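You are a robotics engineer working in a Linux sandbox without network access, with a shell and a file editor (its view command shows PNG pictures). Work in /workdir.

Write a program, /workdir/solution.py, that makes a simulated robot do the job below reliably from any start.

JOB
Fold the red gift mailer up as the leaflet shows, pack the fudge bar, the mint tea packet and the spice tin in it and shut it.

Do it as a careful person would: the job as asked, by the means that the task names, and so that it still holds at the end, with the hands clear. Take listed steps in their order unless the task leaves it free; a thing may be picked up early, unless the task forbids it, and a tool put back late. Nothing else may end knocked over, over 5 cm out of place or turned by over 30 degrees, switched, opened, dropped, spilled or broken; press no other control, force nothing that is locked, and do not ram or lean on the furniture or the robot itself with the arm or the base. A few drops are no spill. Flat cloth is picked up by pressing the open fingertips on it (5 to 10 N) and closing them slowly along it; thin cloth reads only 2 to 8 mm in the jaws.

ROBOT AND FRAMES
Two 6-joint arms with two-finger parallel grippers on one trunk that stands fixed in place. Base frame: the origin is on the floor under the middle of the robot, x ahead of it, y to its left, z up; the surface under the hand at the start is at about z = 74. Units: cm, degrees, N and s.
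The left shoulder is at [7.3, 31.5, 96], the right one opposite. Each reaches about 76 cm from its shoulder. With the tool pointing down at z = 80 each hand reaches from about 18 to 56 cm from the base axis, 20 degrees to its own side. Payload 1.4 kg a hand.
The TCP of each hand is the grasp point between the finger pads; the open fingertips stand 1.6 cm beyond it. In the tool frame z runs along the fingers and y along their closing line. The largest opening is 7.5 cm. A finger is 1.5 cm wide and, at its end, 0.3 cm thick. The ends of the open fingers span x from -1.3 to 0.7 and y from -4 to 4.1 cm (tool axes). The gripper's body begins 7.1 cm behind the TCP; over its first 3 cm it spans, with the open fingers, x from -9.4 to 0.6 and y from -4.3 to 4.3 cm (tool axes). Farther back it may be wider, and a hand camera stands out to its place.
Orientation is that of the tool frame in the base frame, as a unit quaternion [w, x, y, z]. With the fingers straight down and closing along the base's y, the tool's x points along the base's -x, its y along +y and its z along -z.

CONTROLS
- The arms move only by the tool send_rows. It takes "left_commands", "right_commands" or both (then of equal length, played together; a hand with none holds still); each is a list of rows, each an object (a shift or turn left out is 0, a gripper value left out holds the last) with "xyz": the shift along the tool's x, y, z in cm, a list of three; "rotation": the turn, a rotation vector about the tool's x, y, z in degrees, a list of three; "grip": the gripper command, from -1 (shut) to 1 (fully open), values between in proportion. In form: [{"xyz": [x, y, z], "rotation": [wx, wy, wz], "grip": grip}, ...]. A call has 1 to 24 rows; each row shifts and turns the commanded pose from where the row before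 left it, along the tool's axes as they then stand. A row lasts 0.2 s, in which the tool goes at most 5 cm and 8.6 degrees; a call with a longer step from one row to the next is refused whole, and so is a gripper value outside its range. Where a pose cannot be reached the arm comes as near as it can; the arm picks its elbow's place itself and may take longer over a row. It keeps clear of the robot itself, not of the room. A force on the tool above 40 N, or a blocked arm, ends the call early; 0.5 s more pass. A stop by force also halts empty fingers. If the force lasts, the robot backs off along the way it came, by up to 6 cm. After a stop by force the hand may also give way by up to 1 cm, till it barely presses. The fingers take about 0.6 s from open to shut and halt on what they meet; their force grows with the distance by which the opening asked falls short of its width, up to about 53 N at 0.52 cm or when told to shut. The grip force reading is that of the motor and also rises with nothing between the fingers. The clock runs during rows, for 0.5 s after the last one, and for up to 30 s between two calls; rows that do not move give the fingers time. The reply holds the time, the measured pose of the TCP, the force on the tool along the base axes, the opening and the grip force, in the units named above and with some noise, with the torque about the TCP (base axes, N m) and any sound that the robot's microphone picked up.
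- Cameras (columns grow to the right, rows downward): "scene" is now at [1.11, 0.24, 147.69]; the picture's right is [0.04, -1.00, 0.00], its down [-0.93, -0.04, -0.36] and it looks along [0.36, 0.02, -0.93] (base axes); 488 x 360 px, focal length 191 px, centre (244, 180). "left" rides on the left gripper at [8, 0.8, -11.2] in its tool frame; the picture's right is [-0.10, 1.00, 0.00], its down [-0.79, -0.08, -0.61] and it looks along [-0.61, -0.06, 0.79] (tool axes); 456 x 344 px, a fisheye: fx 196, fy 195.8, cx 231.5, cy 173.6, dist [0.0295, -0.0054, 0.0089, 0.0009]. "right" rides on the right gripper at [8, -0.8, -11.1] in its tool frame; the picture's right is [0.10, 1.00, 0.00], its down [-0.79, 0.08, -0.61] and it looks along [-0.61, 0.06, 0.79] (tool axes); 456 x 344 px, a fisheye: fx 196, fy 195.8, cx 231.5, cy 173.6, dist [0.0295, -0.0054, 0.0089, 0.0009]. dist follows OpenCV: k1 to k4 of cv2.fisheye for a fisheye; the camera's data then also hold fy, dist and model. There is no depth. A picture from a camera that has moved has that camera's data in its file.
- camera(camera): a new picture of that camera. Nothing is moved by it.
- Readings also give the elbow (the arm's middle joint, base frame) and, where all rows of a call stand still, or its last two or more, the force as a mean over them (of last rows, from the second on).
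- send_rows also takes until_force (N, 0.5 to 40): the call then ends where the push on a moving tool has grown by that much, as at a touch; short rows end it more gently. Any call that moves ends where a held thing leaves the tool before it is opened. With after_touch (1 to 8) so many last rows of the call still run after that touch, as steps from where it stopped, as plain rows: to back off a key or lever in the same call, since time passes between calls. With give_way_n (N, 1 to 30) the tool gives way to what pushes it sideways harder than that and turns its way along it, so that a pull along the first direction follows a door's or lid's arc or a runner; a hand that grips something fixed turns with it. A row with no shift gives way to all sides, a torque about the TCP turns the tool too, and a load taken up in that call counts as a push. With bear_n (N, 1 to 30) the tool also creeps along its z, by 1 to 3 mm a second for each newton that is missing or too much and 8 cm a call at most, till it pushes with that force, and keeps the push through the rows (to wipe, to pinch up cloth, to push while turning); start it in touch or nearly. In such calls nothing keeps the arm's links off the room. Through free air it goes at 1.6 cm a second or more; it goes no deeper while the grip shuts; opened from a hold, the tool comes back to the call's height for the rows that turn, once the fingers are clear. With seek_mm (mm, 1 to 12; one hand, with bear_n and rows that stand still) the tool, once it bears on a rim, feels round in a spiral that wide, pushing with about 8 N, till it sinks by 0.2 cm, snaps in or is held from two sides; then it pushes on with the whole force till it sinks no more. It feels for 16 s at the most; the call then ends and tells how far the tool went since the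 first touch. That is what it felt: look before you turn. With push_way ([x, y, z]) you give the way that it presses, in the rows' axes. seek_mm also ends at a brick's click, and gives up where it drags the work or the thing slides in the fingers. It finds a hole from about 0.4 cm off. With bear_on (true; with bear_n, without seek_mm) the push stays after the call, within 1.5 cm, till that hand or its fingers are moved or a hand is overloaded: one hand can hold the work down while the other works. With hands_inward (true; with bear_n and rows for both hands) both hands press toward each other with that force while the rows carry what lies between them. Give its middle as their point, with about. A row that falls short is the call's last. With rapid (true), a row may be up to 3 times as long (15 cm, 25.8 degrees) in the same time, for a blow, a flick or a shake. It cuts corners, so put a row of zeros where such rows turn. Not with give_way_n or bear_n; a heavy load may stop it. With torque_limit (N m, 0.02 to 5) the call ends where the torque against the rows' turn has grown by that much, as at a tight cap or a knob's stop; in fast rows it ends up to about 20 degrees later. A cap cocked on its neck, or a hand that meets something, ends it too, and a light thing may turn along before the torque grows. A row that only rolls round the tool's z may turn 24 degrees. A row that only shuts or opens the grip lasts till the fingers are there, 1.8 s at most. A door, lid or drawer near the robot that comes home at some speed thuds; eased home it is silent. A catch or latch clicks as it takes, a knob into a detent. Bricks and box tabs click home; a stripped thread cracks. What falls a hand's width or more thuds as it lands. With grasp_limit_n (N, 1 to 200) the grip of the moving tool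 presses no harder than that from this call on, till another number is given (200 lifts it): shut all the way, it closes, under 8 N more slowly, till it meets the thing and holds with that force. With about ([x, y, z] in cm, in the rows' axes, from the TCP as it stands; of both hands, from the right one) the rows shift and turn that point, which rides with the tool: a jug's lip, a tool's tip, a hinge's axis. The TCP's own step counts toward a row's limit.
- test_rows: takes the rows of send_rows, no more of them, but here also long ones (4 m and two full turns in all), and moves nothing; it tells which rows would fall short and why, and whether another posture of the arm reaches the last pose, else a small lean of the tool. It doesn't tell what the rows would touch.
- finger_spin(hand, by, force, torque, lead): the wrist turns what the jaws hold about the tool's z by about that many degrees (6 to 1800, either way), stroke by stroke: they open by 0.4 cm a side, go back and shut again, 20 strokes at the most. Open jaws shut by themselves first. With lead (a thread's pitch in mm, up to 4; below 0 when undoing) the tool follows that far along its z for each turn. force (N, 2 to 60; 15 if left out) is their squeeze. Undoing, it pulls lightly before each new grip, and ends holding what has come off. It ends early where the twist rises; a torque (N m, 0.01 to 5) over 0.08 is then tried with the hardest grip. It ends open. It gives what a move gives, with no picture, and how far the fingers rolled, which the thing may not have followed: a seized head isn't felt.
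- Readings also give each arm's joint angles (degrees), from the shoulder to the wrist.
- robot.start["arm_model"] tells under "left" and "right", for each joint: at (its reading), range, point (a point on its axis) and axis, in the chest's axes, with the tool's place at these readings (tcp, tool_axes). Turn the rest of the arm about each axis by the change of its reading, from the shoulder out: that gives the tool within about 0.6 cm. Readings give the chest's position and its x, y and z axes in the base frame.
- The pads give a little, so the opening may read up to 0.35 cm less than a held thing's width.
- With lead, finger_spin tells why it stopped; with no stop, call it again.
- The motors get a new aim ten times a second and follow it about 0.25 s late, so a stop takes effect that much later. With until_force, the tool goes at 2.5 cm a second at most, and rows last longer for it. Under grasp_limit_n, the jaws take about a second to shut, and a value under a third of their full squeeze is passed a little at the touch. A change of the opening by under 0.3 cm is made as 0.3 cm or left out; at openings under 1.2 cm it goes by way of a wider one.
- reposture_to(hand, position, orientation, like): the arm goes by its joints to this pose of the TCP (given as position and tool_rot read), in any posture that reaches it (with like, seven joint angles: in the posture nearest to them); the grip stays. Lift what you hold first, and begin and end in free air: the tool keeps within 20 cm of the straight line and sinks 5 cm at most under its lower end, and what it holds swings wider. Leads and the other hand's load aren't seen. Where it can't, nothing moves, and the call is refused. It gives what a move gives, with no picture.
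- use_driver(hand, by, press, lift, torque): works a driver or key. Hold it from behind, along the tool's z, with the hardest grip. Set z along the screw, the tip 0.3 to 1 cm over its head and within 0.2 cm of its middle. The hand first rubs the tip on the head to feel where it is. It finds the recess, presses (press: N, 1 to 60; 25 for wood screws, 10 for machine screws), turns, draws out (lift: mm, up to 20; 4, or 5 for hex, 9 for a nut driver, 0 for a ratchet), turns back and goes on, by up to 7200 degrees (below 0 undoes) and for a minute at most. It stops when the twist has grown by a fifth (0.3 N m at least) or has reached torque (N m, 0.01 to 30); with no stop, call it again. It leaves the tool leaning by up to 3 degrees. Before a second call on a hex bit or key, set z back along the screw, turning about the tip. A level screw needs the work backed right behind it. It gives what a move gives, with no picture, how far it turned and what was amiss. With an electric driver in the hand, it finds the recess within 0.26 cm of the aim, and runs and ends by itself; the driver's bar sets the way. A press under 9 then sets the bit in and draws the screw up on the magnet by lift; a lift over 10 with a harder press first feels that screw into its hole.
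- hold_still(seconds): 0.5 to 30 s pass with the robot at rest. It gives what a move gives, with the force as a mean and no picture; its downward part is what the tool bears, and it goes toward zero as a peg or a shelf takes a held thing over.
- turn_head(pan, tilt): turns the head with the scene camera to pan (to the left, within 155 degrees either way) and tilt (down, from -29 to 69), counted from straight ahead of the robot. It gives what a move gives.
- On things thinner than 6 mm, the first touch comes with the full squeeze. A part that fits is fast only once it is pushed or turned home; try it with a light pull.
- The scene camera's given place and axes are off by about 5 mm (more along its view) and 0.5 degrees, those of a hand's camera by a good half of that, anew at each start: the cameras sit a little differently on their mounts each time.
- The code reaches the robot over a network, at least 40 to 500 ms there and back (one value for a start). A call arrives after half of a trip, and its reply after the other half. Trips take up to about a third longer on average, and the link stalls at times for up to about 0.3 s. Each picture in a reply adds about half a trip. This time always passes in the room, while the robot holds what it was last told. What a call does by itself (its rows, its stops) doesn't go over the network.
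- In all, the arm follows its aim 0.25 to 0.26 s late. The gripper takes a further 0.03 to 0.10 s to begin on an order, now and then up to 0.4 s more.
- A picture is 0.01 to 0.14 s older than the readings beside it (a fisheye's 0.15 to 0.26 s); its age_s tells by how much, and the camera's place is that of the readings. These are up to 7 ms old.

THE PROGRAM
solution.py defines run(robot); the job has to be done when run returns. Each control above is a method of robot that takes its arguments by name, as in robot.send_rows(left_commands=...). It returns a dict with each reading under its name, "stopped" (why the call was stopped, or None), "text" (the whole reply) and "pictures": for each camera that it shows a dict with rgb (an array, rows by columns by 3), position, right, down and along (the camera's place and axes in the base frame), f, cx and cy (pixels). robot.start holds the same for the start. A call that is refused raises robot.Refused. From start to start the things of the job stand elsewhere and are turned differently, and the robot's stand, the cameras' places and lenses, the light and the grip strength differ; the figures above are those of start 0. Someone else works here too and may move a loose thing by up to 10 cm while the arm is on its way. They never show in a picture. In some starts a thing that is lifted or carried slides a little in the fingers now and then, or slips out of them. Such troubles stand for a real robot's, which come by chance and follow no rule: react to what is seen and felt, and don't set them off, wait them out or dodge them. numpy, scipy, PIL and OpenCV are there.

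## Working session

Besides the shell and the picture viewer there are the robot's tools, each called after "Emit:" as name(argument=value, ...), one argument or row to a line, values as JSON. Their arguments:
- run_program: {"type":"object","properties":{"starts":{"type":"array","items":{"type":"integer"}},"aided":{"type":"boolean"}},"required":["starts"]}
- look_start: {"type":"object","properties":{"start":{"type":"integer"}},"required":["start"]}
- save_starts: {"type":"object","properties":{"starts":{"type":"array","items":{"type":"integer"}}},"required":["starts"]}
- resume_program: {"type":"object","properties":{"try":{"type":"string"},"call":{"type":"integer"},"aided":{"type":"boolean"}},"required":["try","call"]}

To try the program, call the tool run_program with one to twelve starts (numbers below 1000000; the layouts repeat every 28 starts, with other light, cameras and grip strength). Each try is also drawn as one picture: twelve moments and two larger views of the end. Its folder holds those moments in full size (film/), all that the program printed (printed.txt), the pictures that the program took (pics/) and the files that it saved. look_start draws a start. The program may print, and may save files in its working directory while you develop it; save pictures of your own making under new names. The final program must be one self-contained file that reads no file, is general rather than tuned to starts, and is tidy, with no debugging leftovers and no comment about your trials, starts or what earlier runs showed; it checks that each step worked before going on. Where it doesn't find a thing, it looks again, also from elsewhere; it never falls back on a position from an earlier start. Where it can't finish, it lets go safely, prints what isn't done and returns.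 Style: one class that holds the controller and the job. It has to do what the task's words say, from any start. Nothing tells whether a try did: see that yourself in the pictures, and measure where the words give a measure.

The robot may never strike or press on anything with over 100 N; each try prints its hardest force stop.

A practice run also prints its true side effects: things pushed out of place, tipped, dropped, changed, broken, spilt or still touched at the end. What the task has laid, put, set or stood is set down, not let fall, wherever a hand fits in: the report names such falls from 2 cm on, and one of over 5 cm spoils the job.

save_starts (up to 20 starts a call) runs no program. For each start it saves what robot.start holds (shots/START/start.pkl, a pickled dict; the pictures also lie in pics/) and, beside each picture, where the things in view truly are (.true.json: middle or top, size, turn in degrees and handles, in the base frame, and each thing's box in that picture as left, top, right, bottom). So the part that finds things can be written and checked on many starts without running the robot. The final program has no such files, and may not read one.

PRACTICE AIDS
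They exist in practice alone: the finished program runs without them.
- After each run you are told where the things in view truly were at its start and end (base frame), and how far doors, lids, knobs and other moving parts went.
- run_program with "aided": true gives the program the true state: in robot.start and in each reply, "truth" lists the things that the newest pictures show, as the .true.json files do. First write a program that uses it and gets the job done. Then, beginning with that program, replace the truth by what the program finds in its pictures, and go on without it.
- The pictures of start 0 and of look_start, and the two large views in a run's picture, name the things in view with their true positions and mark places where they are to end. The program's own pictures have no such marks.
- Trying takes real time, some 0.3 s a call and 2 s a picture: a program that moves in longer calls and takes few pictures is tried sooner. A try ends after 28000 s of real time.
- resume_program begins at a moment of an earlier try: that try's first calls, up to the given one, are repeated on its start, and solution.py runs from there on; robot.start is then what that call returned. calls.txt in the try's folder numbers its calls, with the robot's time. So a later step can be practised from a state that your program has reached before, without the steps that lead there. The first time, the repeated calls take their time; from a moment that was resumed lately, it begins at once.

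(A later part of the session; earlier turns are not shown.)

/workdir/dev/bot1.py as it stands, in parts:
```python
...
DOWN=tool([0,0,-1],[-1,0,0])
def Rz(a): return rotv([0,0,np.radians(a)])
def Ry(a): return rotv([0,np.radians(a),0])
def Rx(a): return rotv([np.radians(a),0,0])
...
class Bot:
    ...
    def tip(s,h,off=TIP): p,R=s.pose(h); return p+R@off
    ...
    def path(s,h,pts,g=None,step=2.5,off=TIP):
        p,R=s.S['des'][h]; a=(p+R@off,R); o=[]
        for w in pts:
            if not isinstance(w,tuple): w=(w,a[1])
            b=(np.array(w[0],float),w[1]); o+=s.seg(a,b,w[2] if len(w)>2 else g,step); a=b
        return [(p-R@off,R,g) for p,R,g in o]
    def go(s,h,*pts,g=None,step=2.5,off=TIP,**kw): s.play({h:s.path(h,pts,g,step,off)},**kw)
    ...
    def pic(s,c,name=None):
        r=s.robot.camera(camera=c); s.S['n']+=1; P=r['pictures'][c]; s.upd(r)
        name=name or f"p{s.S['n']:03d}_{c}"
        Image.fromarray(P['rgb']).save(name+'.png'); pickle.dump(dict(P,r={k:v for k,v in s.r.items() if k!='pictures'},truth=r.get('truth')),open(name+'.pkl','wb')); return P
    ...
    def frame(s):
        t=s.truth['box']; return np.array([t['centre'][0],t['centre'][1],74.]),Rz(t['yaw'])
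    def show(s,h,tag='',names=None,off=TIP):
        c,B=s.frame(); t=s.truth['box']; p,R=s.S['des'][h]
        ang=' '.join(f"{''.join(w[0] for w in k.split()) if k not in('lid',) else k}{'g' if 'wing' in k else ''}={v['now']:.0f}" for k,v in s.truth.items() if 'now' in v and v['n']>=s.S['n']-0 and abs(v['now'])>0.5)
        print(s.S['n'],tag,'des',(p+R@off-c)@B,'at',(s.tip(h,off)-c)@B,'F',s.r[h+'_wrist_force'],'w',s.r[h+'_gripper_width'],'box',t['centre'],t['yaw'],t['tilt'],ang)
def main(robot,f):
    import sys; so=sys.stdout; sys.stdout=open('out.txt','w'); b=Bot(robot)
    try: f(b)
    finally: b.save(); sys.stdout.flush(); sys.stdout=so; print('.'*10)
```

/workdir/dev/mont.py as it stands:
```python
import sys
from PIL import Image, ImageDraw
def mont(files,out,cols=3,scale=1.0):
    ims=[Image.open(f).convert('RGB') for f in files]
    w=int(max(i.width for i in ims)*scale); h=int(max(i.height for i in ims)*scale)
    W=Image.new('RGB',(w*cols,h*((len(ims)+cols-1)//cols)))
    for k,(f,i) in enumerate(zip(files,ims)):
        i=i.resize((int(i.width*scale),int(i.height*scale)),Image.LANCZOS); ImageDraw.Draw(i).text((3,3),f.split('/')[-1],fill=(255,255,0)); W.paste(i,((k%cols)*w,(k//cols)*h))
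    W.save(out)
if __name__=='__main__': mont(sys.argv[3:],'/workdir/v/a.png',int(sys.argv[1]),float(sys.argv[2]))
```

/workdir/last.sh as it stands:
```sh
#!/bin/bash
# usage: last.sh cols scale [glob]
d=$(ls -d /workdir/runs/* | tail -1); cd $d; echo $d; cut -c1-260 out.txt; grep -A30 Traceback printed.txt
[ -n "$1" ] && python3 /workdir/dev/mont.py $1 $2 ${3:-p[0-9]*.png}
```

```bash
cd /workdir; ./last.sh 3 1.2
```

```text
/workdir/runs/007_start12
2  des [-7.   2.  -2.5] at [-7.06  2.14  0.87] F [-6.5, 8.1, 23.4] w 0.0 box [42.2, 1.8, 74.1] -96.0 0 
tilt 0 pre 1.0 [-0.3  3.8  1.6]
5  des [  4.01 -14.3   -0.8 ] at [  4.05 -14.06   0.58] F [-4.1, -1.4, 10.2] w 7.48 box [42.3, 1.8, 74.1] -96.0 0 
6  des [  3.92 -12.16  -0.8 ] at [  4.14 -13.69   0.84] F [-9.9, -3.4, 8.9] w 7.45 box [42.4, 1.7, 74.1] -96.0 0 
8  des [  3.83 -12.21   0.58] at [  4.11 -12.16   0.98] F [-1.3, -1.3, -2.1] w 7.5 box [42.5, 1.6, 74.1] -96.0 0 
9  des [  3.83 -12.03   1.44] at [  4.   -12.01   1.32] F [-0.4, 0.7, -3.6] w 7.5 box [42.5, 1.6, 74.1] -96.0 0 
10  des [  3.83 -11.68   2.36] at [  4.07 -11.71   2.33] F [-0.6, 0.0, -4.5] w 7.5 box [42.5, 1.6, 74.1] -96.0 0 
11  des [  3.83 -11.13   3.31] at [  3.99 -11.06   3.27] F [-0.6, -0.3, -3.5] w 7.5 box [42.5, 1.6, 74.1] -96.0 0 
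12  des [  3.83 -10.42   4.15] at [  4.2  -10.53   3.9 ] F [-1.0, 0.4, -2.6] w 7.5 box [42.5, 1.6, 74.1] -96.0 0 
13  des [ 3.83 -9.12  5.16] at [ 3.92 -9.05  5.29] F [-6.8, -6.7, -0.2] w 7.5 box [42.5, 1.6, 74.1] -96.0 0 
15  des [  3.83 -15.32   8.  ] at [  3.57 -14.95   8.42] F [5.1, 5.9, -0.8] w 7.5 box [42.5, 1.6, 74.1] -96.0 0 
tilt 15 pre 1.0 [-0.3  3.8  1.6]
17  des [  3.83 -14.52  -0.8 ] at [  3.92 -14.52   0.31] F [-0.5, -0.2, 9.9] w 7.5 box [42.5, 1.6, 74.1] -96.0 0 
18  des [  3.83 -12.27  -0.8 ] at [  4.01 -14.34   0.22] F [-7.4, -4.8, 8.7] w 7.5 box [42.5, 1.6, 74.1] -96.0 0 
19  des [  3.83 -12.21   0.58] at [  3.99 -12.91   0.54] F [-0.4, 1.9, -4.2] w 7.5 box [42.5, 1.6, 74.1] -96.0 0 
20  des [  3.83 -12.03   1.44] at [  3.71 -12.57   1.35] F [-1.3, -0.2, -4.1] w 7.5 box [42.5, 1.6, 74.1] -96.0 0 
21  des [  3.83 -11.68   2.36] at [  3.56 -12.09   2.35] F [-0.8, 0.9, -3.3] w 7.5 box [42.5, 1.6, 74.1] -96.0 0 
22  des [  3.83 -11.13   3.31] at [  3.61 -11.48   3.27] F [-0.5, 0.2, -3.2] w 7.5 box [42.5, 1.6, 74.1] -96.0 0 
23  des [  3.83 -10.42   4.15] at [  3.73 -10.73   4.13] F [-0.2, -0.2, -3.7] w 7.5 box [42.5, 1.6, 74.1] -96.0 0 
24  des [ 3.83 -9.12  5.16] at [ 3.78 -9.31  5.22] F [-4.8, -4.8, -0.2] w 7.5 box [42.5, 1.6, 74.1] -96.0 0 
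26  des [  3.83 -15.32   8.  ] at [  3.74 -15.29   8.24] F [3.3, 5.8, -0.4] w 7.5 box [42.5, 1.6, 74.1] -96.0 0 
tilt 30 pre 1.0 [-0.3  3.8  1.6]
28  des [  3.83 -14.52  -0.8 ] at [  3.87 -14.57   0.63] F [-3.7, -1.2, 13.3] w 7.48 box [42.5, 1.6, 74.1] -96.0 0 
29  des [  3.83 -12.27  -0.8 ] at [  3.93 -14.32   0.57] F [-10.4, -5.2, 14.6] w 7.5 box [42.5, 1.6, 74.1] -96.0 0 
30  des [  3.54 -12.48   0.58] at [  3.69 -13.13   0.86] F [-1.5, -1.3, -1.9] w 7.5 box [42.7, 1.5, 74.1] -95.0 0 
31  des [  3.54 -12.3    1.44] at [  3.34 -12.76   1.41] F [-0.7, 0.0, -4.6] w 7.5 box [42.7, 1.5, 74.1] -95.0 0 
32  des [  3.55 -11.95   2.36] at [  3.38 -12.35   2.27] F [-1.1, 1.7, -2.5] w 7.5 box [42.7, 1.5, 74.1] -95.0 0 
33  des [  3.56 -11.4    3.31] at [  3.38 -11.75   3.26] F [-1.0, 0.6, -4.3] w 7.5 box [42.7, 1.5, 74.1] -95.0 0 
34  des [  3.57 -10.7    4.15] at [  3.42 -10.92   4.13] F [-0.5, 0.4, -3.4] w 7.5 box [42.7, 1.5, 74.1] -95.0 0 
35  des [ 3.59 -9.39  5.16] at [ 3.67 -9.58  5.15] F [-1.6, -0.1, -3.2] w 7.5 box [42.7, 1.5, 74.1] -95.0 0 
37  des [  3.48 -15.59   8.  ] at [  3.1  -15.52   8.39] F [1.7, 6.7, -0.9] w 7.5 box [42.7, 1.5, 74.1] -95.0 0 
tilt 45 pre 1.0 [-0.3  3.8  1.6]
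39  des [  3.5  -14.79  -0.8 ] at [  3.51 -14.87   0.9 ] F [-6.4, -0.5, 13.9] w 7.48 box [42.7, 1.5, 74.1] -95.0 0 
40  des [  3.54 -12.54  -0.8 ] at [  3.57 -14.6    0.86] F [-16.0, -5.7, 18.9] w 7.5 box [42.7, 1.5, 74.1] -95.0 0 
41  des [  3.45 -12.69   0.58] at [  3.28 -13.23   1.14] F [-2.5, -0.8, -0.8] w 7.5 box [42.9, 1.4, 74.1] -95.0 0 
42  des [  3.46 -12.51   1.44] at [  3.34 -12.97   1.38] F [-0.9, 1.5, -3.2] w 7.5 box [42.9, 1.4, 74.1] -95.0 0 
43  des [  3.46 -12.16   2.36] at [  3.25 -12.61   2.15] F [-0.5, -0.2, -3.2] w 7.5 box [42.9, 1.4, 74.1] -95.0 0 
44  des [  3.47 -11.61   3.31] at [  3.33 -11.91   3.27] F [-0.3, -0.8, -4.7] w 7.5 box [42.9, 1.4, 74.1] -95.0 0 
45  des [  3.49 -10.91   4.15] at [  3.35 -11.15   4.12] F [-0.3, 0.0, -3.9] w 7.5 box [42.9, 1.4, 74.1] -95.0 0 
46  des [ 3.51 -9.6   5.16] at [ 3.47 -9.75  5.21] F [-0.2, 0.0, -3.7] w 7.5 box [42.9, 1.4, 74.1] -95.0 0 
48  des [  3.4 -15.8   8. ] at [  2.77 -15.94   8.45] F [0.0, 1.2, -2.6] w 7.5 box [42.9, 1.4, 74.1] -95.0 0 
tilt 15 pre 2 [-0.3  3.8  1.6]
50  des [  3.31 -15.01  -0.8 ] at [  3.29 -15.18   0.29] F [-2.5, -0.2, 10.1] w 7.5 box [42.9, 1.3, 74.1] -95.0 0 
51  des [  3.37 -11.76  -0.8 ] at [  3.47 -14.95   0.18] F [-10.7, -4.3, 8.5] w 7.5 box [42.9, 1.3, 74.1] -95.0 0 
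52  des [  3.37 -11.71   0.44] at [  3.56 -12.84   0.39] F [-1.9, 0.2, -3.4] w 7.5 box [42.9, 1.3, 74.2] -95.0 0 
53  des [  3.38 -11.65   1.16] at [  3.58 -12.55   1.13] F [-0.7, 0.3, -3.4] w 7.5 box [43.0, 1.3, 74.1] -95.0 0 fw=1
54  des [  3.39 -11.36   1.94] at [  3.32 -11.8    1.85] F [-0.4, 0.9, -4.4] w 7.5 box [43.0, 1.3, 74.1] -95.0 0 fw=1
55  des [  3.4  -10.9    2.74] at [  3.29 -11.3    2.63] F [-0.6, 0.0, -3.4] w 7.5 box [43.0, 1.3, 74.1] -95.0 0 fw=1
56  des [  3.41 -10.31   3.45] at [  3.46 -10.74   3.32] F [-0.1, 0.1, -3.9] w 7.5 box [43.0, 1.3, 74.1] -95.0 0 fw=1
57  des [ 3.43 -9.21  4.29] at [ 3.52 -9.65  4.11] F [-3.1, -2.7, -1.2] w 7.5 box [43.0, 1.3, 74.1] -95.0 0 fw=1
59  des [  3.31 -15.91   8.  ] at [  3.26 -15.82   8.21] F [4.2, 4.5, -0.5] w 7.5 box [43.0, 1.3, 74.1] -95.0 0 fw=1
```

View /workdir/v/a.png

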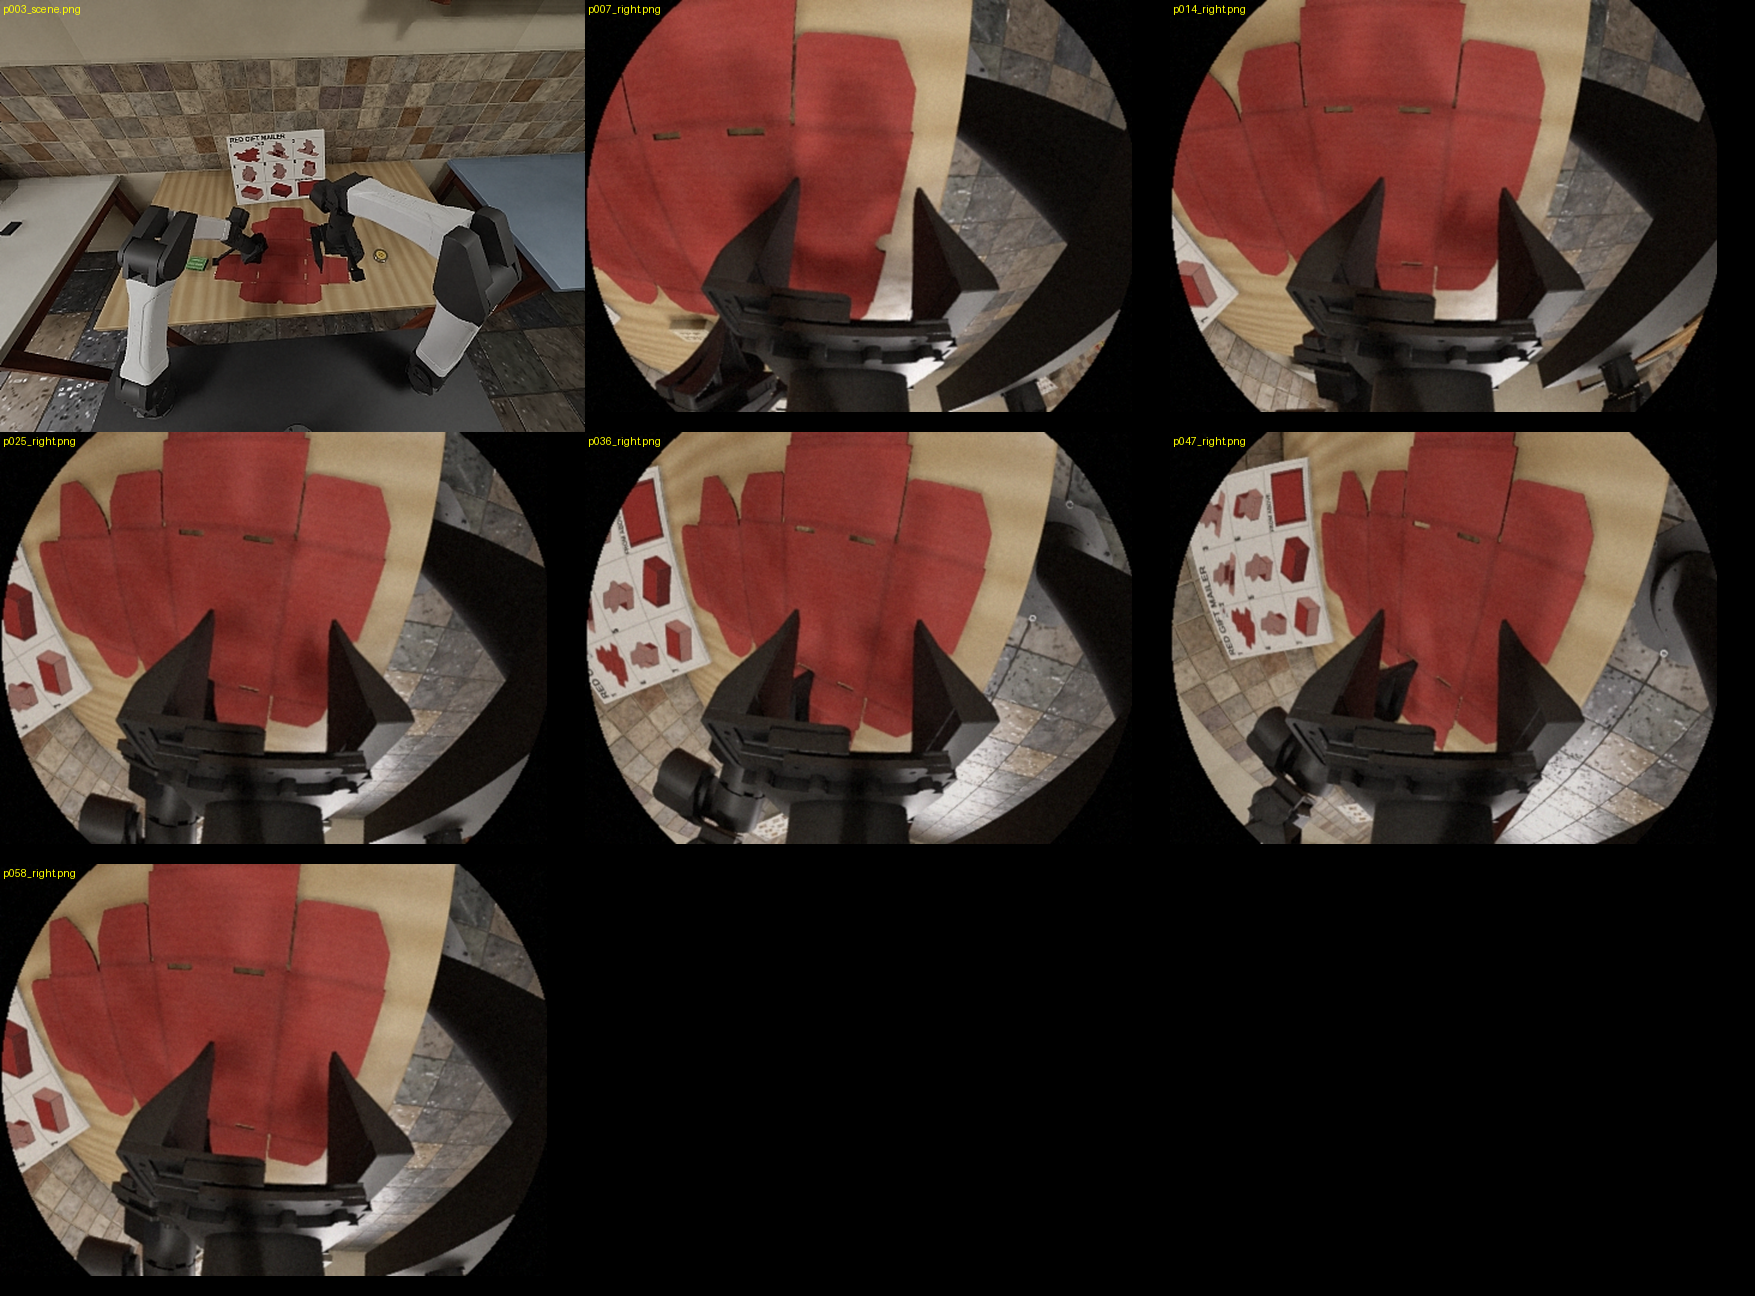

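```bash
cd /workdir; cat > solution.py <<'E'
import sys; sys.path.insert(0,'/workdir/dev')
from bot1 import *
def job(b):
    c,B=b.frame(); W=lambda *p:c+B@np.array(p,float)
    b.go('left',(W(-8,2,12),Rz(-80)@Ry(-35)@DOWN),W(-7,2,3),g=-1)
    b.go('left',W(-7,2,-1.5)); b.show('left')
    b.pic('scene')
    for th,pre in ((12,0.8),(30,0.8),(50,0.8),(12,1.6)):
        c,B=b.frame()
        R=B@Rx(th)@Rz(180)@DOWN
        F=np.array([-0.3,3.8,1.6])
        if (B.T@R@F)[1]>(B.T@R@(F*[1,-1,1]))[1]: F=F*[1,-1,1]
        print('tilt',th,'pre',pre,F)
        b.go('right',(W(4,-14.8,6),R),W(4,-14.5,1.5),off=F)
        b.go('right',W(4,-14.5,-0.3),off=F,step=0.7); b.show('right',off=F)
        z0=b.tip('right',F)[2]-74
        b.go('right',W(4,-14.5,z0-0.1),W(4,-12,z0-0.1),off=F,step=0.3); b.show('right',off=F)
        b.pic('right')
        e=((b.tip('right',F)-c)@B)[1]
        for a in (4,8,12,16,25,35,45,60):
            r=7.3-pre; a=np.radians(a)
            b.go('right',W(4,e+7.3-r*np.cos(a),z0+7.3*np.sin(a)-pre*np.sin(a)),off=F,step=0.3); b.show('right',off=F)
            if a>0.2 and b.truth['front wall']['now']<4: break
        b.go('right',W(4,-15,8),off=F); b.show('right',off=F)
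        if b.truth['front wall']['now']>10: break
def run(robot): main(robot,job)
E
```

```text
(no output)
```

Emit:
run_program(
  starts=[12],
  aided=true,
)

```text
start 12: the program ran to its end; ended at 57 s after 35 calls; force stops 0; side effects: treats is still touched; picture: runs/008_start12/film.png
truly, at the start (base frame, cm): red gift mailer middle [42.2, 1.8, 74.1], turned -96.0 degrees; fudge bar middle [56.1, 19.9, 74.9], turned 15.0 degrees; red gift mailer inside top [42.6, 1.8, 74.3], turned -96.0 degrees; mint tea packet middle [46.1, 33.8, 74.9], turned 78.0 degrees; spice tin middle [44.4, -36.0, 74.9], turned -123.0 degrees; red gift mailer right front ear middle [31.9, -8.7, 74.1], turned to -0.0 degrees (shut 90.0, open 0.0); red gift mailer right wall top middle [40.5, -15.1, 74.1], turned to 0.0 degrees (shut 90.0, open 0.0); red gift mailer right outer wall middle [40.9, -11.1, 74.1], turned to -0.0 degrees (shut 90.0, open 0.0); red gift mailer right inner wall middle [40.1, -19.0, 74.1], turned to 0.0 degrees (shut 90.0, open 0.0); red gift mailer front wall middle [33.0, 2.8, 74.1], turned to -0.0 degrees (shut 90.0, open 0.0); red gift mailer right back ear middle [50.1, -10.6, 74.1], turned to 0.0 degrees (shut 90.0, open 0.0); red gift mailer back wall middle [51.5, 0.8, 74.1], turned to -0.0 degrees (shut 90.0, open 0.0); red gift mailer left front ear middle [34.3, 14.2, 74.1], turned to -0.0 degrees (shut 90.0, open 0.0); red gift mailer right lid wing middle [59.4, -11.0, 74.1], turned to 0.0 degrees (shut 90.0, open 0.0); red gift mailer left outer wall middle [43.6, 14.7, 74.1], turned to -0.0 degrees (shut 90.0, open 0.0); red gift mailer lid middle [60.6, -0.1, 74.1], turned to -0.0 degrees (shut 90.0,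 open 0.0)
truly, at the end (base frame, cm): red gift mailer middle [43.0, 1.4, 74.1], turned -93.0 degrees; fudge bar middle [56.1, 19.9, 74.9], turned 15.0 degrees; red gift mailer inside top [43.4, 1.3, 74.3], turned -93.0 degrees; mint tea packet middle [46.1, 33.8, 74.9], turned 78.0 degrees; spice tin middle [44.4, -36.0, 74.9], turned -123.0 degrees; red gift mailer left outer wall middle [43.8, 14.3, 74.2], turned to 0.0 degrees (shut 90.0, open 0.0); red gift mailer left wall top middle [44.0, 18.3, 74.2], turned to -0.0 degrees (shut 90.0, open 0.0); red gift mailer left back ear middle [52.9, 12.3, 74.2], turned to 0.0 degrees (shut 90.0, open 0.0); red gift mailer front wall middle [33.8, 1.9, 74.2], turned to 1.2 degrees (shut 90.0, open 0.0); red gift mailer left front ear middle [34.6, 13.4, 74.2], turned to 0.0 degrees (shut 90.0, open 0.0); red gift mailer left inner wall middle [44.3, 22.2, 74.2], turned to -0.0 degrees (shut 90.0, open 0.0); red gift mailer back wall middle [52.4, 0.8, 74.1], turned to -0.0 degrees (shut 90.0, open 0.0); red gift mailer right front ear middle [33.2, -9.6, 74.2], turned to 0.0 degrees (shut 90.0, open 0.0); red gift mailer left lid wing middle [62.0, 11.2, 74.2], turned to 0.0 degrees (shut 90.0, open 0.0); red gift mailer right outer wall middle [42.3, -11.6, 74.2], turned to 0.0 degrees (shut 90.0, open 0.0); red gift mailer lid middle [61.5, 0.3, 74.2], turned to 0.0 degrees (shut 90.0, open 0.0)
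truly, parts that move: red gift mailer right front ear turns from 90 (shut) to 0 (open) degrees: -0 at the start, -0 to -0 on the way, 0 at the end; red gift mailer right wall top turns from 90 (shut) to 0 (open) degrees: 0 at the start, 0 to 0 on the way, 0 at the end; red gift mailer right outer wall turns from 90 (shut) to 0 (open) degrees: -0 at the start, -0 to -0 on the way, 0 at the end; red gift mailer right inner wall turns from 90 (shut) to 0 (open) degrees: 0 at the start, 0 to 0 on the way, 0 at the end; red gift mailer front wall turns from 90 (shut) to 0 (open) degrees: -0 at the start, -0 to 1.2 on the way, 1.2 at the end; red gift mailer right back ear turns from 90 (shut) to 0 (open) degrees: 0 at the start, 0 to 0 on the way, -0 at the end; red gift mailer back wall turns from 90 (shut) to 0 (open) degrees: -0 at the start, -0 to -0 on the way, -0 at the end; red gift mailer left front ear turns from 90 (shut) to 0 (open) degrees: -0 at the start, -0 to -0 on the way, 0 at the end
..........
```

```bash
cd /workdir; ./last.sh 3 1.2
```

```text
/workdir/runs/008_start12
2  des [-7.   2.  -1.5] at [-7.04  2.13  0.99] F [-3.3, 5.3, 17.4] w 0.0 box [42.2, 1.8, 74.1] -96.0 0 
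tilt 12 pre 0.8 [-0.3  3.8  1.6]
5  des [  4.  -14.5  -0.3] at [  4.08 -14.39   0.29] F [-2.0, 0.9, 8.0] w 7.5 box [42.2, 1.8, 74.1] -96.0 0 
6  des [  4.   -12.     0.19] at [  4.25 -12.96   0.26] F [-6.2, -5.4, 3.2] w 7.5 box [42.2, 1.8, 74.1] -96.0 0 
8  des [  4.01 -12.24   0.74] at [  4.19 -13.     0.51] F [-0.9, -0.3, -4.2] w 7.5 box [42.3, 1.8, 74.2] -96.0 0 
9  des [  4.01 -12.2    1.2 ] at [  3.87 -12.79   1.09] F [-1.0, 0.1, -4.4] w 7.5 box [42.3, 1.8, 74.1] -96.0 0 
10  des [  4.01 -12.12   1.64] at [  3.84 -12.64   1.62] F [-1.0, 1.0, -4.5] w 7.5 box [42.3, 1.8, 74.1] -96.0 0 
11  des [  4.01 -15.1    8.  ] at [  3.81 -14.89   8.23] F [-0.1, -1.1, -2.7] w 7.5 box [42.3, 1.8, 74.1] -96.0 0 
tilt 30 pre 0.8 [-0.3  3.8  1.6]
13  des [  4.  -14.5  -0.3] at [  4.04 -14.75   0.63] F [-2.7, -1.6, 10.5] w 7.5 box [42.3, 1.8, 74.1] -96.0 0 
14  des [  4.   -12.     0.53] at [  3.81 -13.34   0.65] F [-7.3, -5.7, 6.1] w 7.5 box [42.3, 1.8, 74.1] -96.0 0 
16  des [  3.9  -12.54   1.08] at [  3.83 -13.18   0.88] F [1.1, 4.5, -2.9] w 7.5 box [42.3, 1.7, 74.1] -96.0 0 
17  des [  3.9  -12.49   1.53] at [  3.71 -12.9    1.39] F [0.5, -0.2, -4.0] w 7.5 box [42.3, 1.7, 74.1] -96.0 0 
18  des [  3.9  -12.41   1.98] at [  3.67 -12.81   1.8 ] F [-1.3, -0.4, -4.4] w 7.5 box [42.3, 1.7, 74.1] -96.0 0 
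19  des [  3.9  -15.01   8.  ] at [  3.26 -14.93   8.26] F [0.8, -0.7, -2.2] w 7.5 box [42.3, 1.7, 74.1] -96.0 0 
tilt 50 pre 0.8 [-0.3  3.8  1.6]
NOTE 20 right hand out of reach, approached as far as the arm can row 6 (row 6: the arm would meet the robot's body; short by 0.3 cm and 0.0 degrees)
NOTE 21 right hand out of reach, approached as far as the arm can row 1 (row 1: the arm would meet the robot's body; short by 1.2 cm and 0.0 degrees)
21  des [  4.38 -14.81   1.36] at [  4.38 -14.81   1.36] F [-1.1, -0.5, 1.8] w 7.5 box [42.3, 1.7, 74.1] -96.0 0 
NOTE 22 right hand out of reach, approached as far as the arm can row 1 (row 1: the arm would meet the robot's body; short by 0.4 cm and 0.0 degrees)
22  des [  4.44 -14.77   1.02] at [  4.44 -14.77   1.02] F [-3.0, -5.8, 4.9] w 7.5 box [42.3, 1.7, 74.1] -96.0 0 
24  des [  4.   -13.95   1.81] at [  3.79 -13.41   1.73] F [-1.0, -0.6, -3.0] w 7.5 box [42.3, 1.7, 74.1] -96.0 0 
25  des [  4.   -13.9    2.26] at [  3.73 -13.32   2.08] F [-1.0, -0.6, -2.9] w 7.5 box [42.3, 1.7, 74.1] -96.0 0 
26  des [  4.   -13.83   2.71] at [  3.74 -13.31   2.45] F [-0.3, 0.6, -3.2] w 7.5 box [42.3, 1.7, 74.1] -96.0 0 
27  des [  4. -15.   8.] at [  3.35 -14.39   7.9 ] F [0.5, -1.0, -3.0] w 7.5 box [42.3, 1.7, 74.1] -96.0 0 
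tilt 12 pre 1.6 [-0.3  3.8  1.6]
29  des [  4.  -14.5  -0.3] at [  3.62 -13.87   0.29] F [-0.5, 1.3, 8.9] w 7.5 box [42.3, 1.7, 74.1] -96.0 0 
30  des [  4.01 -12.1    0.19] at [  3.94 -12.94   0.23] F [-6.6, -5.1, 3.5] w 7.5 box [42.4, 1.7, 74.2] -96.0 0 
32  des [  3.35 -11.98   0.69] at [  3.69 -12.95   0.29] F [-6.6, -5.9, 2.1] w 7.5 box [42.9, 1.4, 74.1] -94.0 0 
33  des [  3.36 -12.04   1.08] at [  3.76 -12.84   0.49] F [-3.5, -0.7, -4.0] w 7.5 box [43.0, 1.4, 74.2] -94.0 0 fw=1
34  des [  3.15 -12.02   1.48] at [  3.35 -12.47   1.06] F [-1.2, -0.1, -3.9] w 7.5 box [43.0, 1.4, 74.1] -93.0 0 fw=1
35  des [  2.95 -15.9    8.  ] at [  2.51 -15.43   7.93] F [0.2, -0.2, -3.6] w 7.5 box [43.0, 1.4, 74.1] -93.0 0 fw=1
```

```bash
cd /workdir; cat > solution.py <<'E'
import sys; sys.path.insert(0,'/workdir/dev')
from bot1 import *
def job(b):
    c,B=b.frame(); W=lambda *p:c+B@np.array(p,float)
    b.go('left',(W(-8,0,12),Rz(-90)@Ry(-35)@DOWN),W(-7,0,3),g=1)
    b.go('left',W(-7,0,-0.3)); b.show('left')
    b.go('left',W(-7,-9,-0.3),step=0.8); b.show('left')
    b.pic('scene')
    c,B=b.frame()
    b.go('left',W(-7,0,3));b.go('left',W(-7,0,-1.0)); b.show('left')
    R=B@Rx(22)@Rz(180)@DOWN
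    F=np.array([-0.3,3.8,1.6])
    b.go('right',(W(6,-14.8,6),R),off=F); b.pic('right')
    b.go('right',W(6,-14.8,-3),W(6,-12.3,-3),off=F); b.show('right',off=F); b.pic('right')
    def arc(a): a=np.radians(a); return W(6,-5.65-6.3*np.cos(a),6.3*np.sin(a))
    for a in (-10,0,10,20,30,20,10,0,30,45,60,45,30,15,0,60,75,90,75,60,45,30):
        b.go('right',arc(a),off=F,step=1); b.show('right',str(a),off=F)
        if a in(20,90): b.pic('right')
def run(robot): main(robot,job)
E
```

```text
(no output)
```

Emit:
run_program(
  starts=[12],
  aided=true,
)

```text
start 12: the program ran to its end; ended at 49 s after 35 calls; force stops 0; side effects: treats is still touched; picture: runs/009_start12/film.png
truly, at the start (base frame, cm): red gift mailer middle [42.2, 1.8, 74.1], turned -96.0 degrees; fudge bar middle [56.1, 19.9, 74.9], turned 15.0 degrees; red gift mailer inside top [42.6, 1.8, 74.3], turned -96.0 degrees; mint tea packet middle [46.1, 33.8, 74.9], turned 78.0 degrees; spice tin middle [44.4, -36.0, 74.9], turned -123.0 degrees; red gift mailer right front ear middle [31.9, -8.7, 74.1], turned to -0.0 degrees (shut 90.0, open 0.0); red gift mailer right wall top middle [40.5, -15.1, 74.1], turned to 0.0 degrees (shut 90.0, open 0.0); red gift mailer right outer wall middle [40.9, -11.1, 74.1], turned to -0.0 degrees (shut 90.0, open 0.0); red gift mailer right inner wall middle [40.1, -19.0, 74.1], turned to 0.0 degrees (shut 90.0, open 0.0); red gift mailer front wall middle [33.0, 2.8, 74.1], turned to -0.0 degrees (shut 90.0, open 0.0); red gift mailer right back ear middle [50.1, -10.6, 74.1], turned to 0.0 degrees (shut 90.0, open 0.0); red gift mailer back wall middle [51.5, 0.8, 74.1], turned to -0.0 degrees (shut 90.0, open 0.0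); red gift mailer left front ear middle [34.3, 14.2, 74.1], turned to -0.0 degrees (shut 90.0, open 0.0); red gift mailer right lid wing middle [59.4, -11.0, 74.1], turned to 0.0 degrees (shut 90.0, open 0.0); red gift mailer left outer wall middle [43.6, 14.7, 74.1], turned to -0.0 degrees (shut 90.0, open 0.0); red gift mailer lid middle [60.6, -0.1, 74.1], turned to -0.0 degrees (shut 90.0, open 0.0)
truly, at the end (base frame, cm): red gift mailer middle [40.4, 1.4, 74.1], turned -89.0 degrees; fudge bar middle [56.1, 19.9, 74.9], turned 15.0 degrees; red gift mailer inside top [40.8, 1.4, 74.3], turned -89.0 degrees; mint tea packet middle [46.1, 33.8, 74.9], turned 78.0 degrees; spice tin middle [44.4, -36.0, 74.9], turned -123.0 degrees; red gift mailer left outer wall middle [40.3, 14.4, 74.2], turned to 0.0 degrees (shut 90.0, open 0.0); red gift mailer right front ear middle [31.4, -10.2, 74.2], turned to 0.0 degrees (shut 90.0, open 0.0); red gift mailer left wall top middle [40.2, 18.4, 74.2], turned to -0.0 degrees (shut 90.0, open 0.0); red gift mailer front wall middle [31.2, 1.3, 74.2], turned to -0.0 degrees (shut 90.0, open 0.0); red gift mailer left front ear middle [31.1, 12.8, 74.2], turned to 0.1 degrees (shut 90.0, open 0.0); red gift mailer left back ear middle [49.5, 13.0, 74.2], turned to 0.0 degrees (shut 90.0, open 0.0); red gift mailer left inner wall middle [40.2, 22.3, 74.2], turned to -0.0 degrees (shut 90.0, open 0.0); red gift mailer right outer wall middle [40.6, -11.6, 74.2], turned to 0.0 degrees (shut 90.0, open 0.0); red gift mailer back wall middle [49.8, 1.5, 74.2], turned to 0.0 degrees (shut 90.0, open 0.0); red gift mailer right wall top middle [40.7, -15.6, 74.2], turned to -0.0 degrees (shut 90.0, open 0.0); red gift mailer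 right inner wall middle [40.7, -19.5, 74.2], turned to -0.0 degrees (shut 90.0, open 0.0)
truly, parts that move: red gift mailer right front ear turns from 90 (shut) to 0 (open) degrees: -0 at the start, -0 to 0.1 on the way, 0 at the end; red gift mailer right wall top turns from 90 (shut) to 0 (open) degrees: 0 at the start, 0 to 0 on the way, -0 at the end; red gift mailer right outer wall turns from 90 (shut) to 0 (open) degrees: -0 at the start, -0 to -0 on the way, 0 at the end; red gift mailer right inner wall turns from 90 (shut) to 0 (open) degrees: 0 at the start, 0 to 0 on the way, -0 at the end; red gift mailer front wall turns from 90 (shut) to 0 (open) degrees: -0 at the start, -0 to -0 on the way, -0 at the end; red gift mailer right back ear turns from 90 (shut) to 0 (open) degrees: 0 at the start, 0 to 0 on the way, 0 at the end; red gift mailer back wall turns from 90 (shut) to 0 (open) degrees: -0 at the start, -0 to -0 on the way, 0 at the end; red gift mailer left front ear turns from 90 (shut) to 0 (open) degrees: -0 at the start, -0 to 0.1 on the way, 0.1 at the end
..........
```

```bash
cd /workdir; ./last.sh 3 1.2
```

```text
/workdir/runs/009_start12
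2  des [-7.  -0.  -0.3] at [-6.94  1.57  1.11] F [0.3, 2.6, 8.7] w 7.5 box [42.2, 1.8, 74.1] -96.0 0 
3  des [-7.8  -4.92 -0.3 ] at [-6.68 -2.05  1.5 ] F [6.7, -0.2, 2.5] w 7.48 box [38.9, 1.9, 74.2] -90.0 0 
6  des [-7.1 -0.2 -1. ] at [-6.71 -0.14  1.11] F [-5.1, 4.5, 19.3] w 7.45 box [39.1, 1.8, 74.1] -90.0 0 
9  des [  5.26 -13.89  -3.  ] at [  6.16 -15.1   -1.86] F [-10.5, -4.5, 14.7] w 7.5 box [40.4, 1.4, 74.1] -89.0 0 
11 -10 des [  5.27 -13.45  -1.09] at [  6.15 -14.93  -1.35] F [-4.6, -0.3, -3.0] w 7.5 box [40.4, 1.4, 74.1] -89.0 0 
12 0 des [  5.26 -13.54   0.  ] at [  5.85 -14.96  -0.48] F [-2.2, -1.0, -5.7] w 7.5 box [40.4, 1.4, 74.1] -89.0 0 
13 10 des [  5.27 -13.45   1.09] at [  5.3  -14.4    0.91] F [-0.9, 0.5, -3.5] w 7.5 box [40.4, 1.4, 74.1] -89.0 0 
14 20 des [  5.27 -13.16   2.15] at [  4.76 -13.49   2.27] F [-1.4, 0.5, -4.8] w 7.5 box [40.4, 1.4, 74.1] -89.0 0 
16 30 des [  5.28 -12.7    3.15] at [  4.87 -12.91   3.28] F [-0.6, 0.3, -4.1] w 7.5 box [40.4, 1.4, 74.1] -89.0 0 
17 20 des [  5.27 -13.16   2.15] at [  5.26 -13.4    2.01] F [0.6, -0.5, 3.0] w 7.5 box [40.4, 1.4, 74.1] -89.0 0 
19 10 des [  5.27 -13.45   1.09] at [  5.18 -13.63   1.02] F [1.1, -0.3, 3.3] w 7.5 box [40.4, 1.4, 74.1] -89.0 0 
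20 0 des [  5.26 -13.54   0.  ] at [  5.13 -13.56   0.51] F [0.0, -1.6, 7.1] w 7.5 box [40.4, 1.4, 74.1] -89.0 0 
21 30 des [  5.28 -12.7    3.15] at [  5.02 -12.68   3.32] F [-1.1, 0.2, -4.2] w 7.5 box [40.4, 1.4, 74.1] -89.0 0 
22 45 des [  5.3  -11.7    4.45] at [  5.03 -11.66   4.67] F [0.7, -0.5, -3.5] w 7.5 box [40.4, 1.4, 74.1] -89.0 0 
23 60 des [  5.32 -10.39   5.46] at [  5.15 -10.38   5.64] F [-0.9, -0.2, -3.8] w 7.5 box [40.4, 1.4, 74.1] -89.0 0 
24 45 des [  5.3  -11.7    4.45] at [  5.32 -11.82   4.52] F [2.2, 2.9, 0.1] w 7.5 box [40.4, 1.4, 74.1] -89.0 0 
25 30 des [  5.28 -12.7    3.15] at [  5.35 -12.76   3.05] F [0.6, 0.5, 2.3] w 7.5 box [40.4, 1.4, 74.1] -89.0 0 
26 15 des [  5.27 -13.33   1.63] at [  5.43 -13.34   1.59] F [1.6, 0.4, 2.6] w 7.5 box [40.4, 1.4, 74.1] -89.0 0 
27 0 des [  5.26 -13.54   0.  ] at [  5.39 -13.4    0.53] F [-0.3, -0.4, 7.2] w 7.5 box [40.4, 1.4, 74.1] -89.0 0 
28 60 des [  5.32 -10.39   5.46] at [  5.09 -10.38   5.64] F [-1.2, 0.8, -3.3] w 7.5 box [40.4, 1.4, 74.1] -89.0 0 
29 75 des [ 5.35 -8.88  6.09] at [ 5.35 -9.02  6.05] F [-4.1, -5.5, 0.7] w 7.5 box [40.4, 1.4, 74.1] -89.0 0 
30 90 des [ 5.37 -7.24  6.3 ] at [ 5.42 -7.38  6.28] F [-5.4, -5.6, -0.2] w 7.5 box [40.4, 1.4, 74.1] -89.0 0 
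32 75 des [ 5.35 -8.88  6.09] at [ 5.25 -8.86  6.23] F [3.7, 4.9, -1.2] w 7.5 box [40.4, 1.4, 74.1] -89.0 0 
33 60 des [  5.32 -10.39   5.46] at [  5.28 -10.36   5.59] F [4.6, 4.6, -1.1] w 7.5 box [40.4, 1.4, 74.1] -89.0 0 
34 45 des [  5.3  -11.7    4.45] at [  5.19 -11.56   4.75] F [1.8, 1.0, 1.4] w 7.5 box [40.4, 1.4, 74.1] -89.0 0 
35 30 des [  5.28 -12.7    3.15] at [  5.37 -12.61   3.01] F [-0.3, -0.1, 1.8] w 7.5 box [40.4, 1.4, 74.1] -89.0 0 
```

View /workdir/v/a.png

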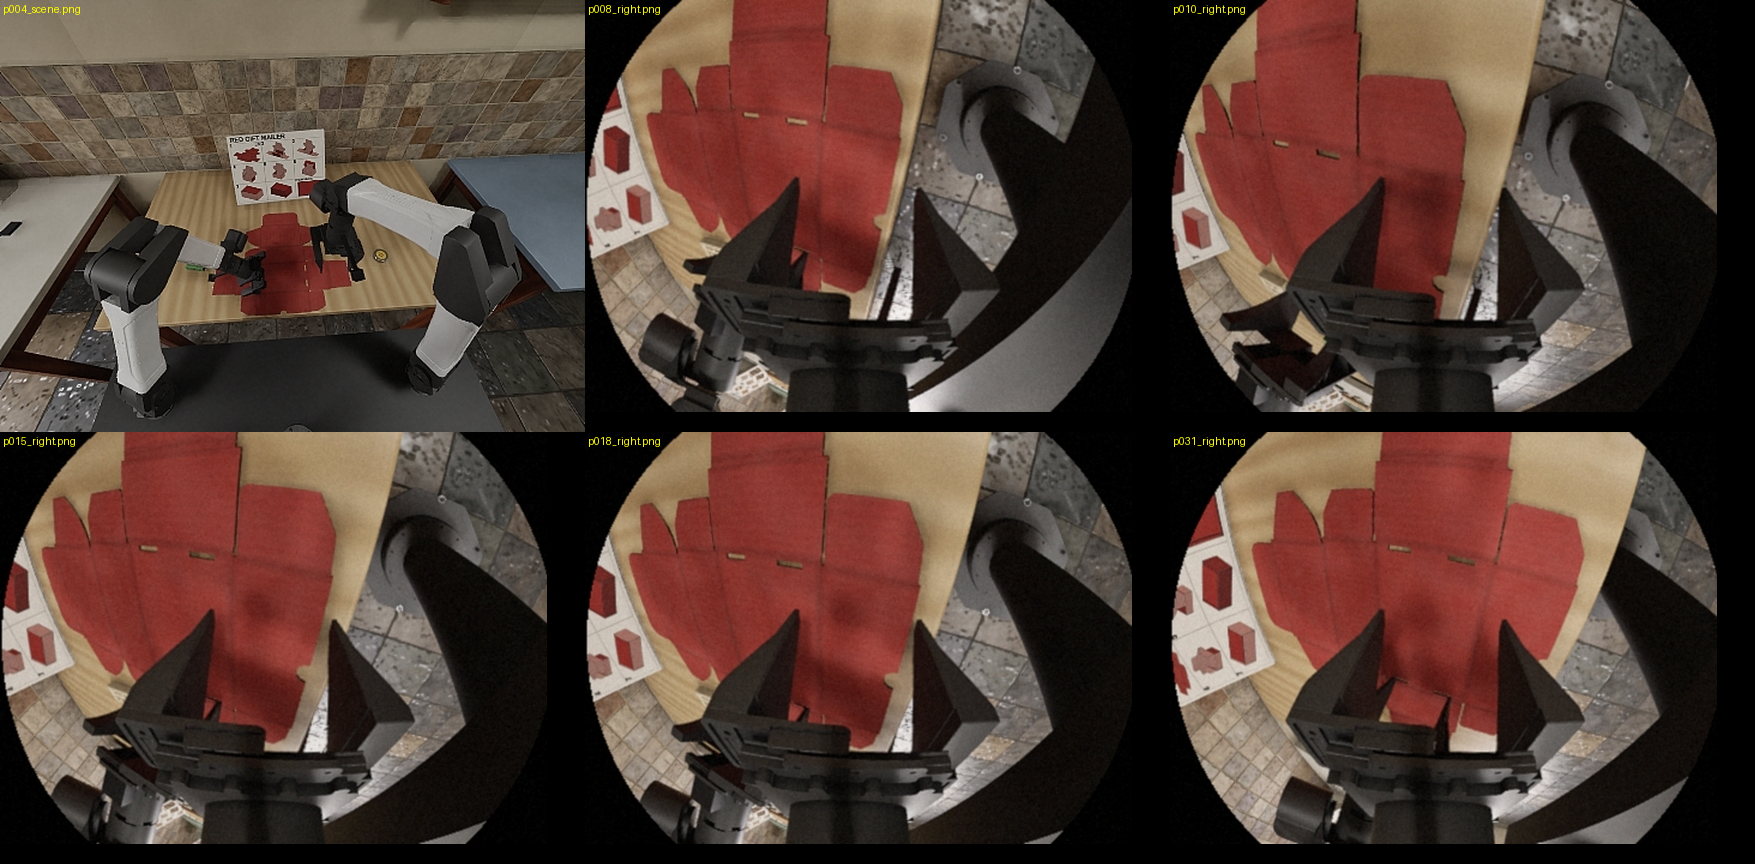

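```bash
cd /workdir; cat > solution.py <<'E'
import sys; sys.path.insert(0,'/workdir/dev')
from bot1 import *
def job(b):
    c,B=b.frame(); W=lambda *p:c+B@np.array(p,float)
    b.go('left',(W(-3,0,12),Rz(-90)@Ry(-25)@DOWN),W(-2,0,3),g=1)
    b.go('left',W(-2,0,0.3),step=1); b.show('left')
    p=W(-2,0,0.5)
    for i in range(8):
        d=b.frame()[0][0]-33.5
        if d<0.4: break
        p=p-[min(d,4),0,0]; b.go('left',p,step=0.7); b.show('left')
    b.go('left',b.tip('left')+[0,0,3])
    b.pic('scene')
    c,B=b.frame()
    b.go('left',(W(-7,0,3),Rz(-80)@Ry(-35)@DOWN),g=-1);b.go('left',W(-7,0,-1.0)); b.show('left')
    c,B=b.frame()
    R=B@Rx(15)@Rz(180)@DOWN
    F=np.array([-0.3,3.8,1.6])
    b.go('right',(W(6,-14.5,6),R),off=F); b.pic('right')
    b.go('right',W(6,-14.5,-2),(W(6,-12.3,-2),B@Rx(22)@Rz(180)@DOWN),off=F); b.show('right',off=F); b.pic('right')
    def arc(a): a=np.radians(a); return W(6,-5.65-6.3*np.cos(a),6.3*np.sin(a))
    for a in (-10,0,10,20,30,20,10,0,30,45,60,45,30,15,60,75,90,75,60,45,30):
        b.go('right',arc(a),off=F,step=1); b.show('right',str(a),off=F)
        if a in(90,): b.pic('right')
def run(robot): main(robot,job)
E
```

```text
(no output)
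```

Emit:
run_program(
  starts=[12],
  aided=true,
)

```text
start 12: the program ran to its end; ended at 59 s after 41 calls; force stops 0; side effects: treats is still touched; treats left side is still touched; picture: runs/010_start12/film.png
truly, at the start (base frame, cm): red gift mailer middle [42.2, 1.8, 74.1], turned -96.0 degrees; fudge bar middle [56.1, 19.9, 74.9], turned 15.0 degrees; red gift mailer inside top [42.6, 1.8, 74.3], turned -96.0 degrees; mint tea packet middle [46.1, 33.8, 74.9], turned 78.0 degrees; spice tin middle [44.4, -36.0, 74.9], turned -123.0 degrees; red gift mailer right front ear middle [31.9, -8.7, 74.1], turned to -0.0 degrees (shut 90.0, open 0.0); red gift mailer right wall top middle [40.5, -15.1, 74.1], turned to 0.0 degrees (shut 90.0, open 0.0); red gift mailer right outer wall middle [40.9, -11.1, 74.1], turned to -0.0 degrees (shut 90.0, open 0.0); red gift mailer right inner wall middle [40.1, -19.0, 74.1], turned to 0.0 degrees (shut 90.0, open 0.0); red gift mailer front wall middle [33.0, 2.8, 74.1], turned to -0.0 degrees (shut 90.0, open 0.0); red gift mailer right back ear middle [50.1, -10.6, 74.1], turned to 0.0 degrees (shut 90.0, open 0.0); red gift mailer back wall middle [51.5, 0.8, 74.1], turned to -0.0 degrees (shut 90.0, open 0.0); red gift mailer left front ear middle [34.3, 14.2, 74.1], turned to -0.0 degrees (shut 90.0, open 0.0); red gift mailer right lid wing middle [59.4, -11.0, 74.1], turned to 0.0 degrees (shut 90.0, open 0.0); red gift mailer left outer wall middle [43.6, 14.7, 74.1], turned to -0.0 degrees (shut 90.0, open 0.0); red gift mailer lid middle [60.6, -0.1, 74.1], turned to -0.0 degrees (shut 90.0, open 0.0)
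truly, at the end (base frame, cm): red gift mailer middle [36.6, 1.0, 74.2], turned -88.0 degrees; fudge bar middle [56.1, 19.9, 74.9], turned 15.0 degrees; red gift mailer inside top [37.0, 1.0, 74.3], turned -88.0 degrees; mint tea packet middle [46.1, 33.8, 74.9], turned 78.0 degrees; spice tin middle [44.4, -36.0, 74.9], turned -123.0 degrees; red gift mailer left outer wall middle [36.2, 14.0, 74.1], turned to 0.0 degrees (shut 90.0, open 0.0); red gift mailer right front ear middle [27.8, -10.8, 74.2], turned to 0.0 degrees (shut 90.0, open 0.0); red gift mailer left back ear middle [45.4, 12.8, 74.2], turned to 1.0 degrees (shut 90.0, open 0.0); red gift mailer left wall top middle [36.0, 18.0, 74.2], turned to 0.0 degrees (shut 90.0, open 0.0); red gift mailer front wall middle [27.3, 0.7, 74.2], turned to -0.0 degrees (shut 90.0, open 0.0); red gift mailer left inner wall middle [35.9, 21.9, 74.2], turned to 0.0 degrees (shut 90.0, open 0.0); red gift mailer left front ear middle [27.0, 12.2, 74.2], turned to 1.1 degrees (shut 90.0, open 0.0); red gift mailer back wall middle [45.9, 1.3, 74.2], turned to -0.0 degrees (shut 90.0, open 0.0); red gift mailer right outer wall middle [37.1, -12.0, 74.2], turned to 0.2 degrees (shut 90.0, open 0.0); red gift mailer right wall top middle [37.2, -16.0, 74.2], turned to -0.3 degrees (shut 90.0, open 0.0); red gift mailer left lid wing middle [54.6, 12.5, 74.2], turned to 1.1 degrees (shut 90.0, open 0.0)
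truly, parts that move: red gift mailer right front ear turns from 90 (shut) to 0 (open) degrees: -0 at the start, -0 to -0 on the way, 0 at the end; red gift mailer right wall top turns from 90 (shut) to 0 (open) degrees: 0 at the start, -0.3 to 0 on the way, -0.3 at the end; red gift mailer right outer wall turns from 90 (shut) to 0 (open) degrees: -0 at the start, -0 to 0.2 on the way, 0.2 at the end; red gift mailer right inner wall turns from 90 (shut) to 0 (open) degrees: 0 at the start, 0 to 0 on the way, 0 at the end; red gift mailer front wall turns from 90 (shut) to 0 (open) degrees: -0 at the start, -0 to 5.1 on the way, -0 at the end; red gift mailer right back ear turns from 90 (shut) to 0 (open) degrees: 0 at the start, 0 to 0 on the way, 0 at the end; red gift mailer back wall turns from 90 (shut) to 0 (open) degrees: -0 at the start, -0 to 0.8 on the way, -0 at the end; red gift mailer left front ear turns from 90 (shut) to 0 (open) degrees: -0 at the start, -0 to 6.1 on the way, 1.1 at the end
..........
```

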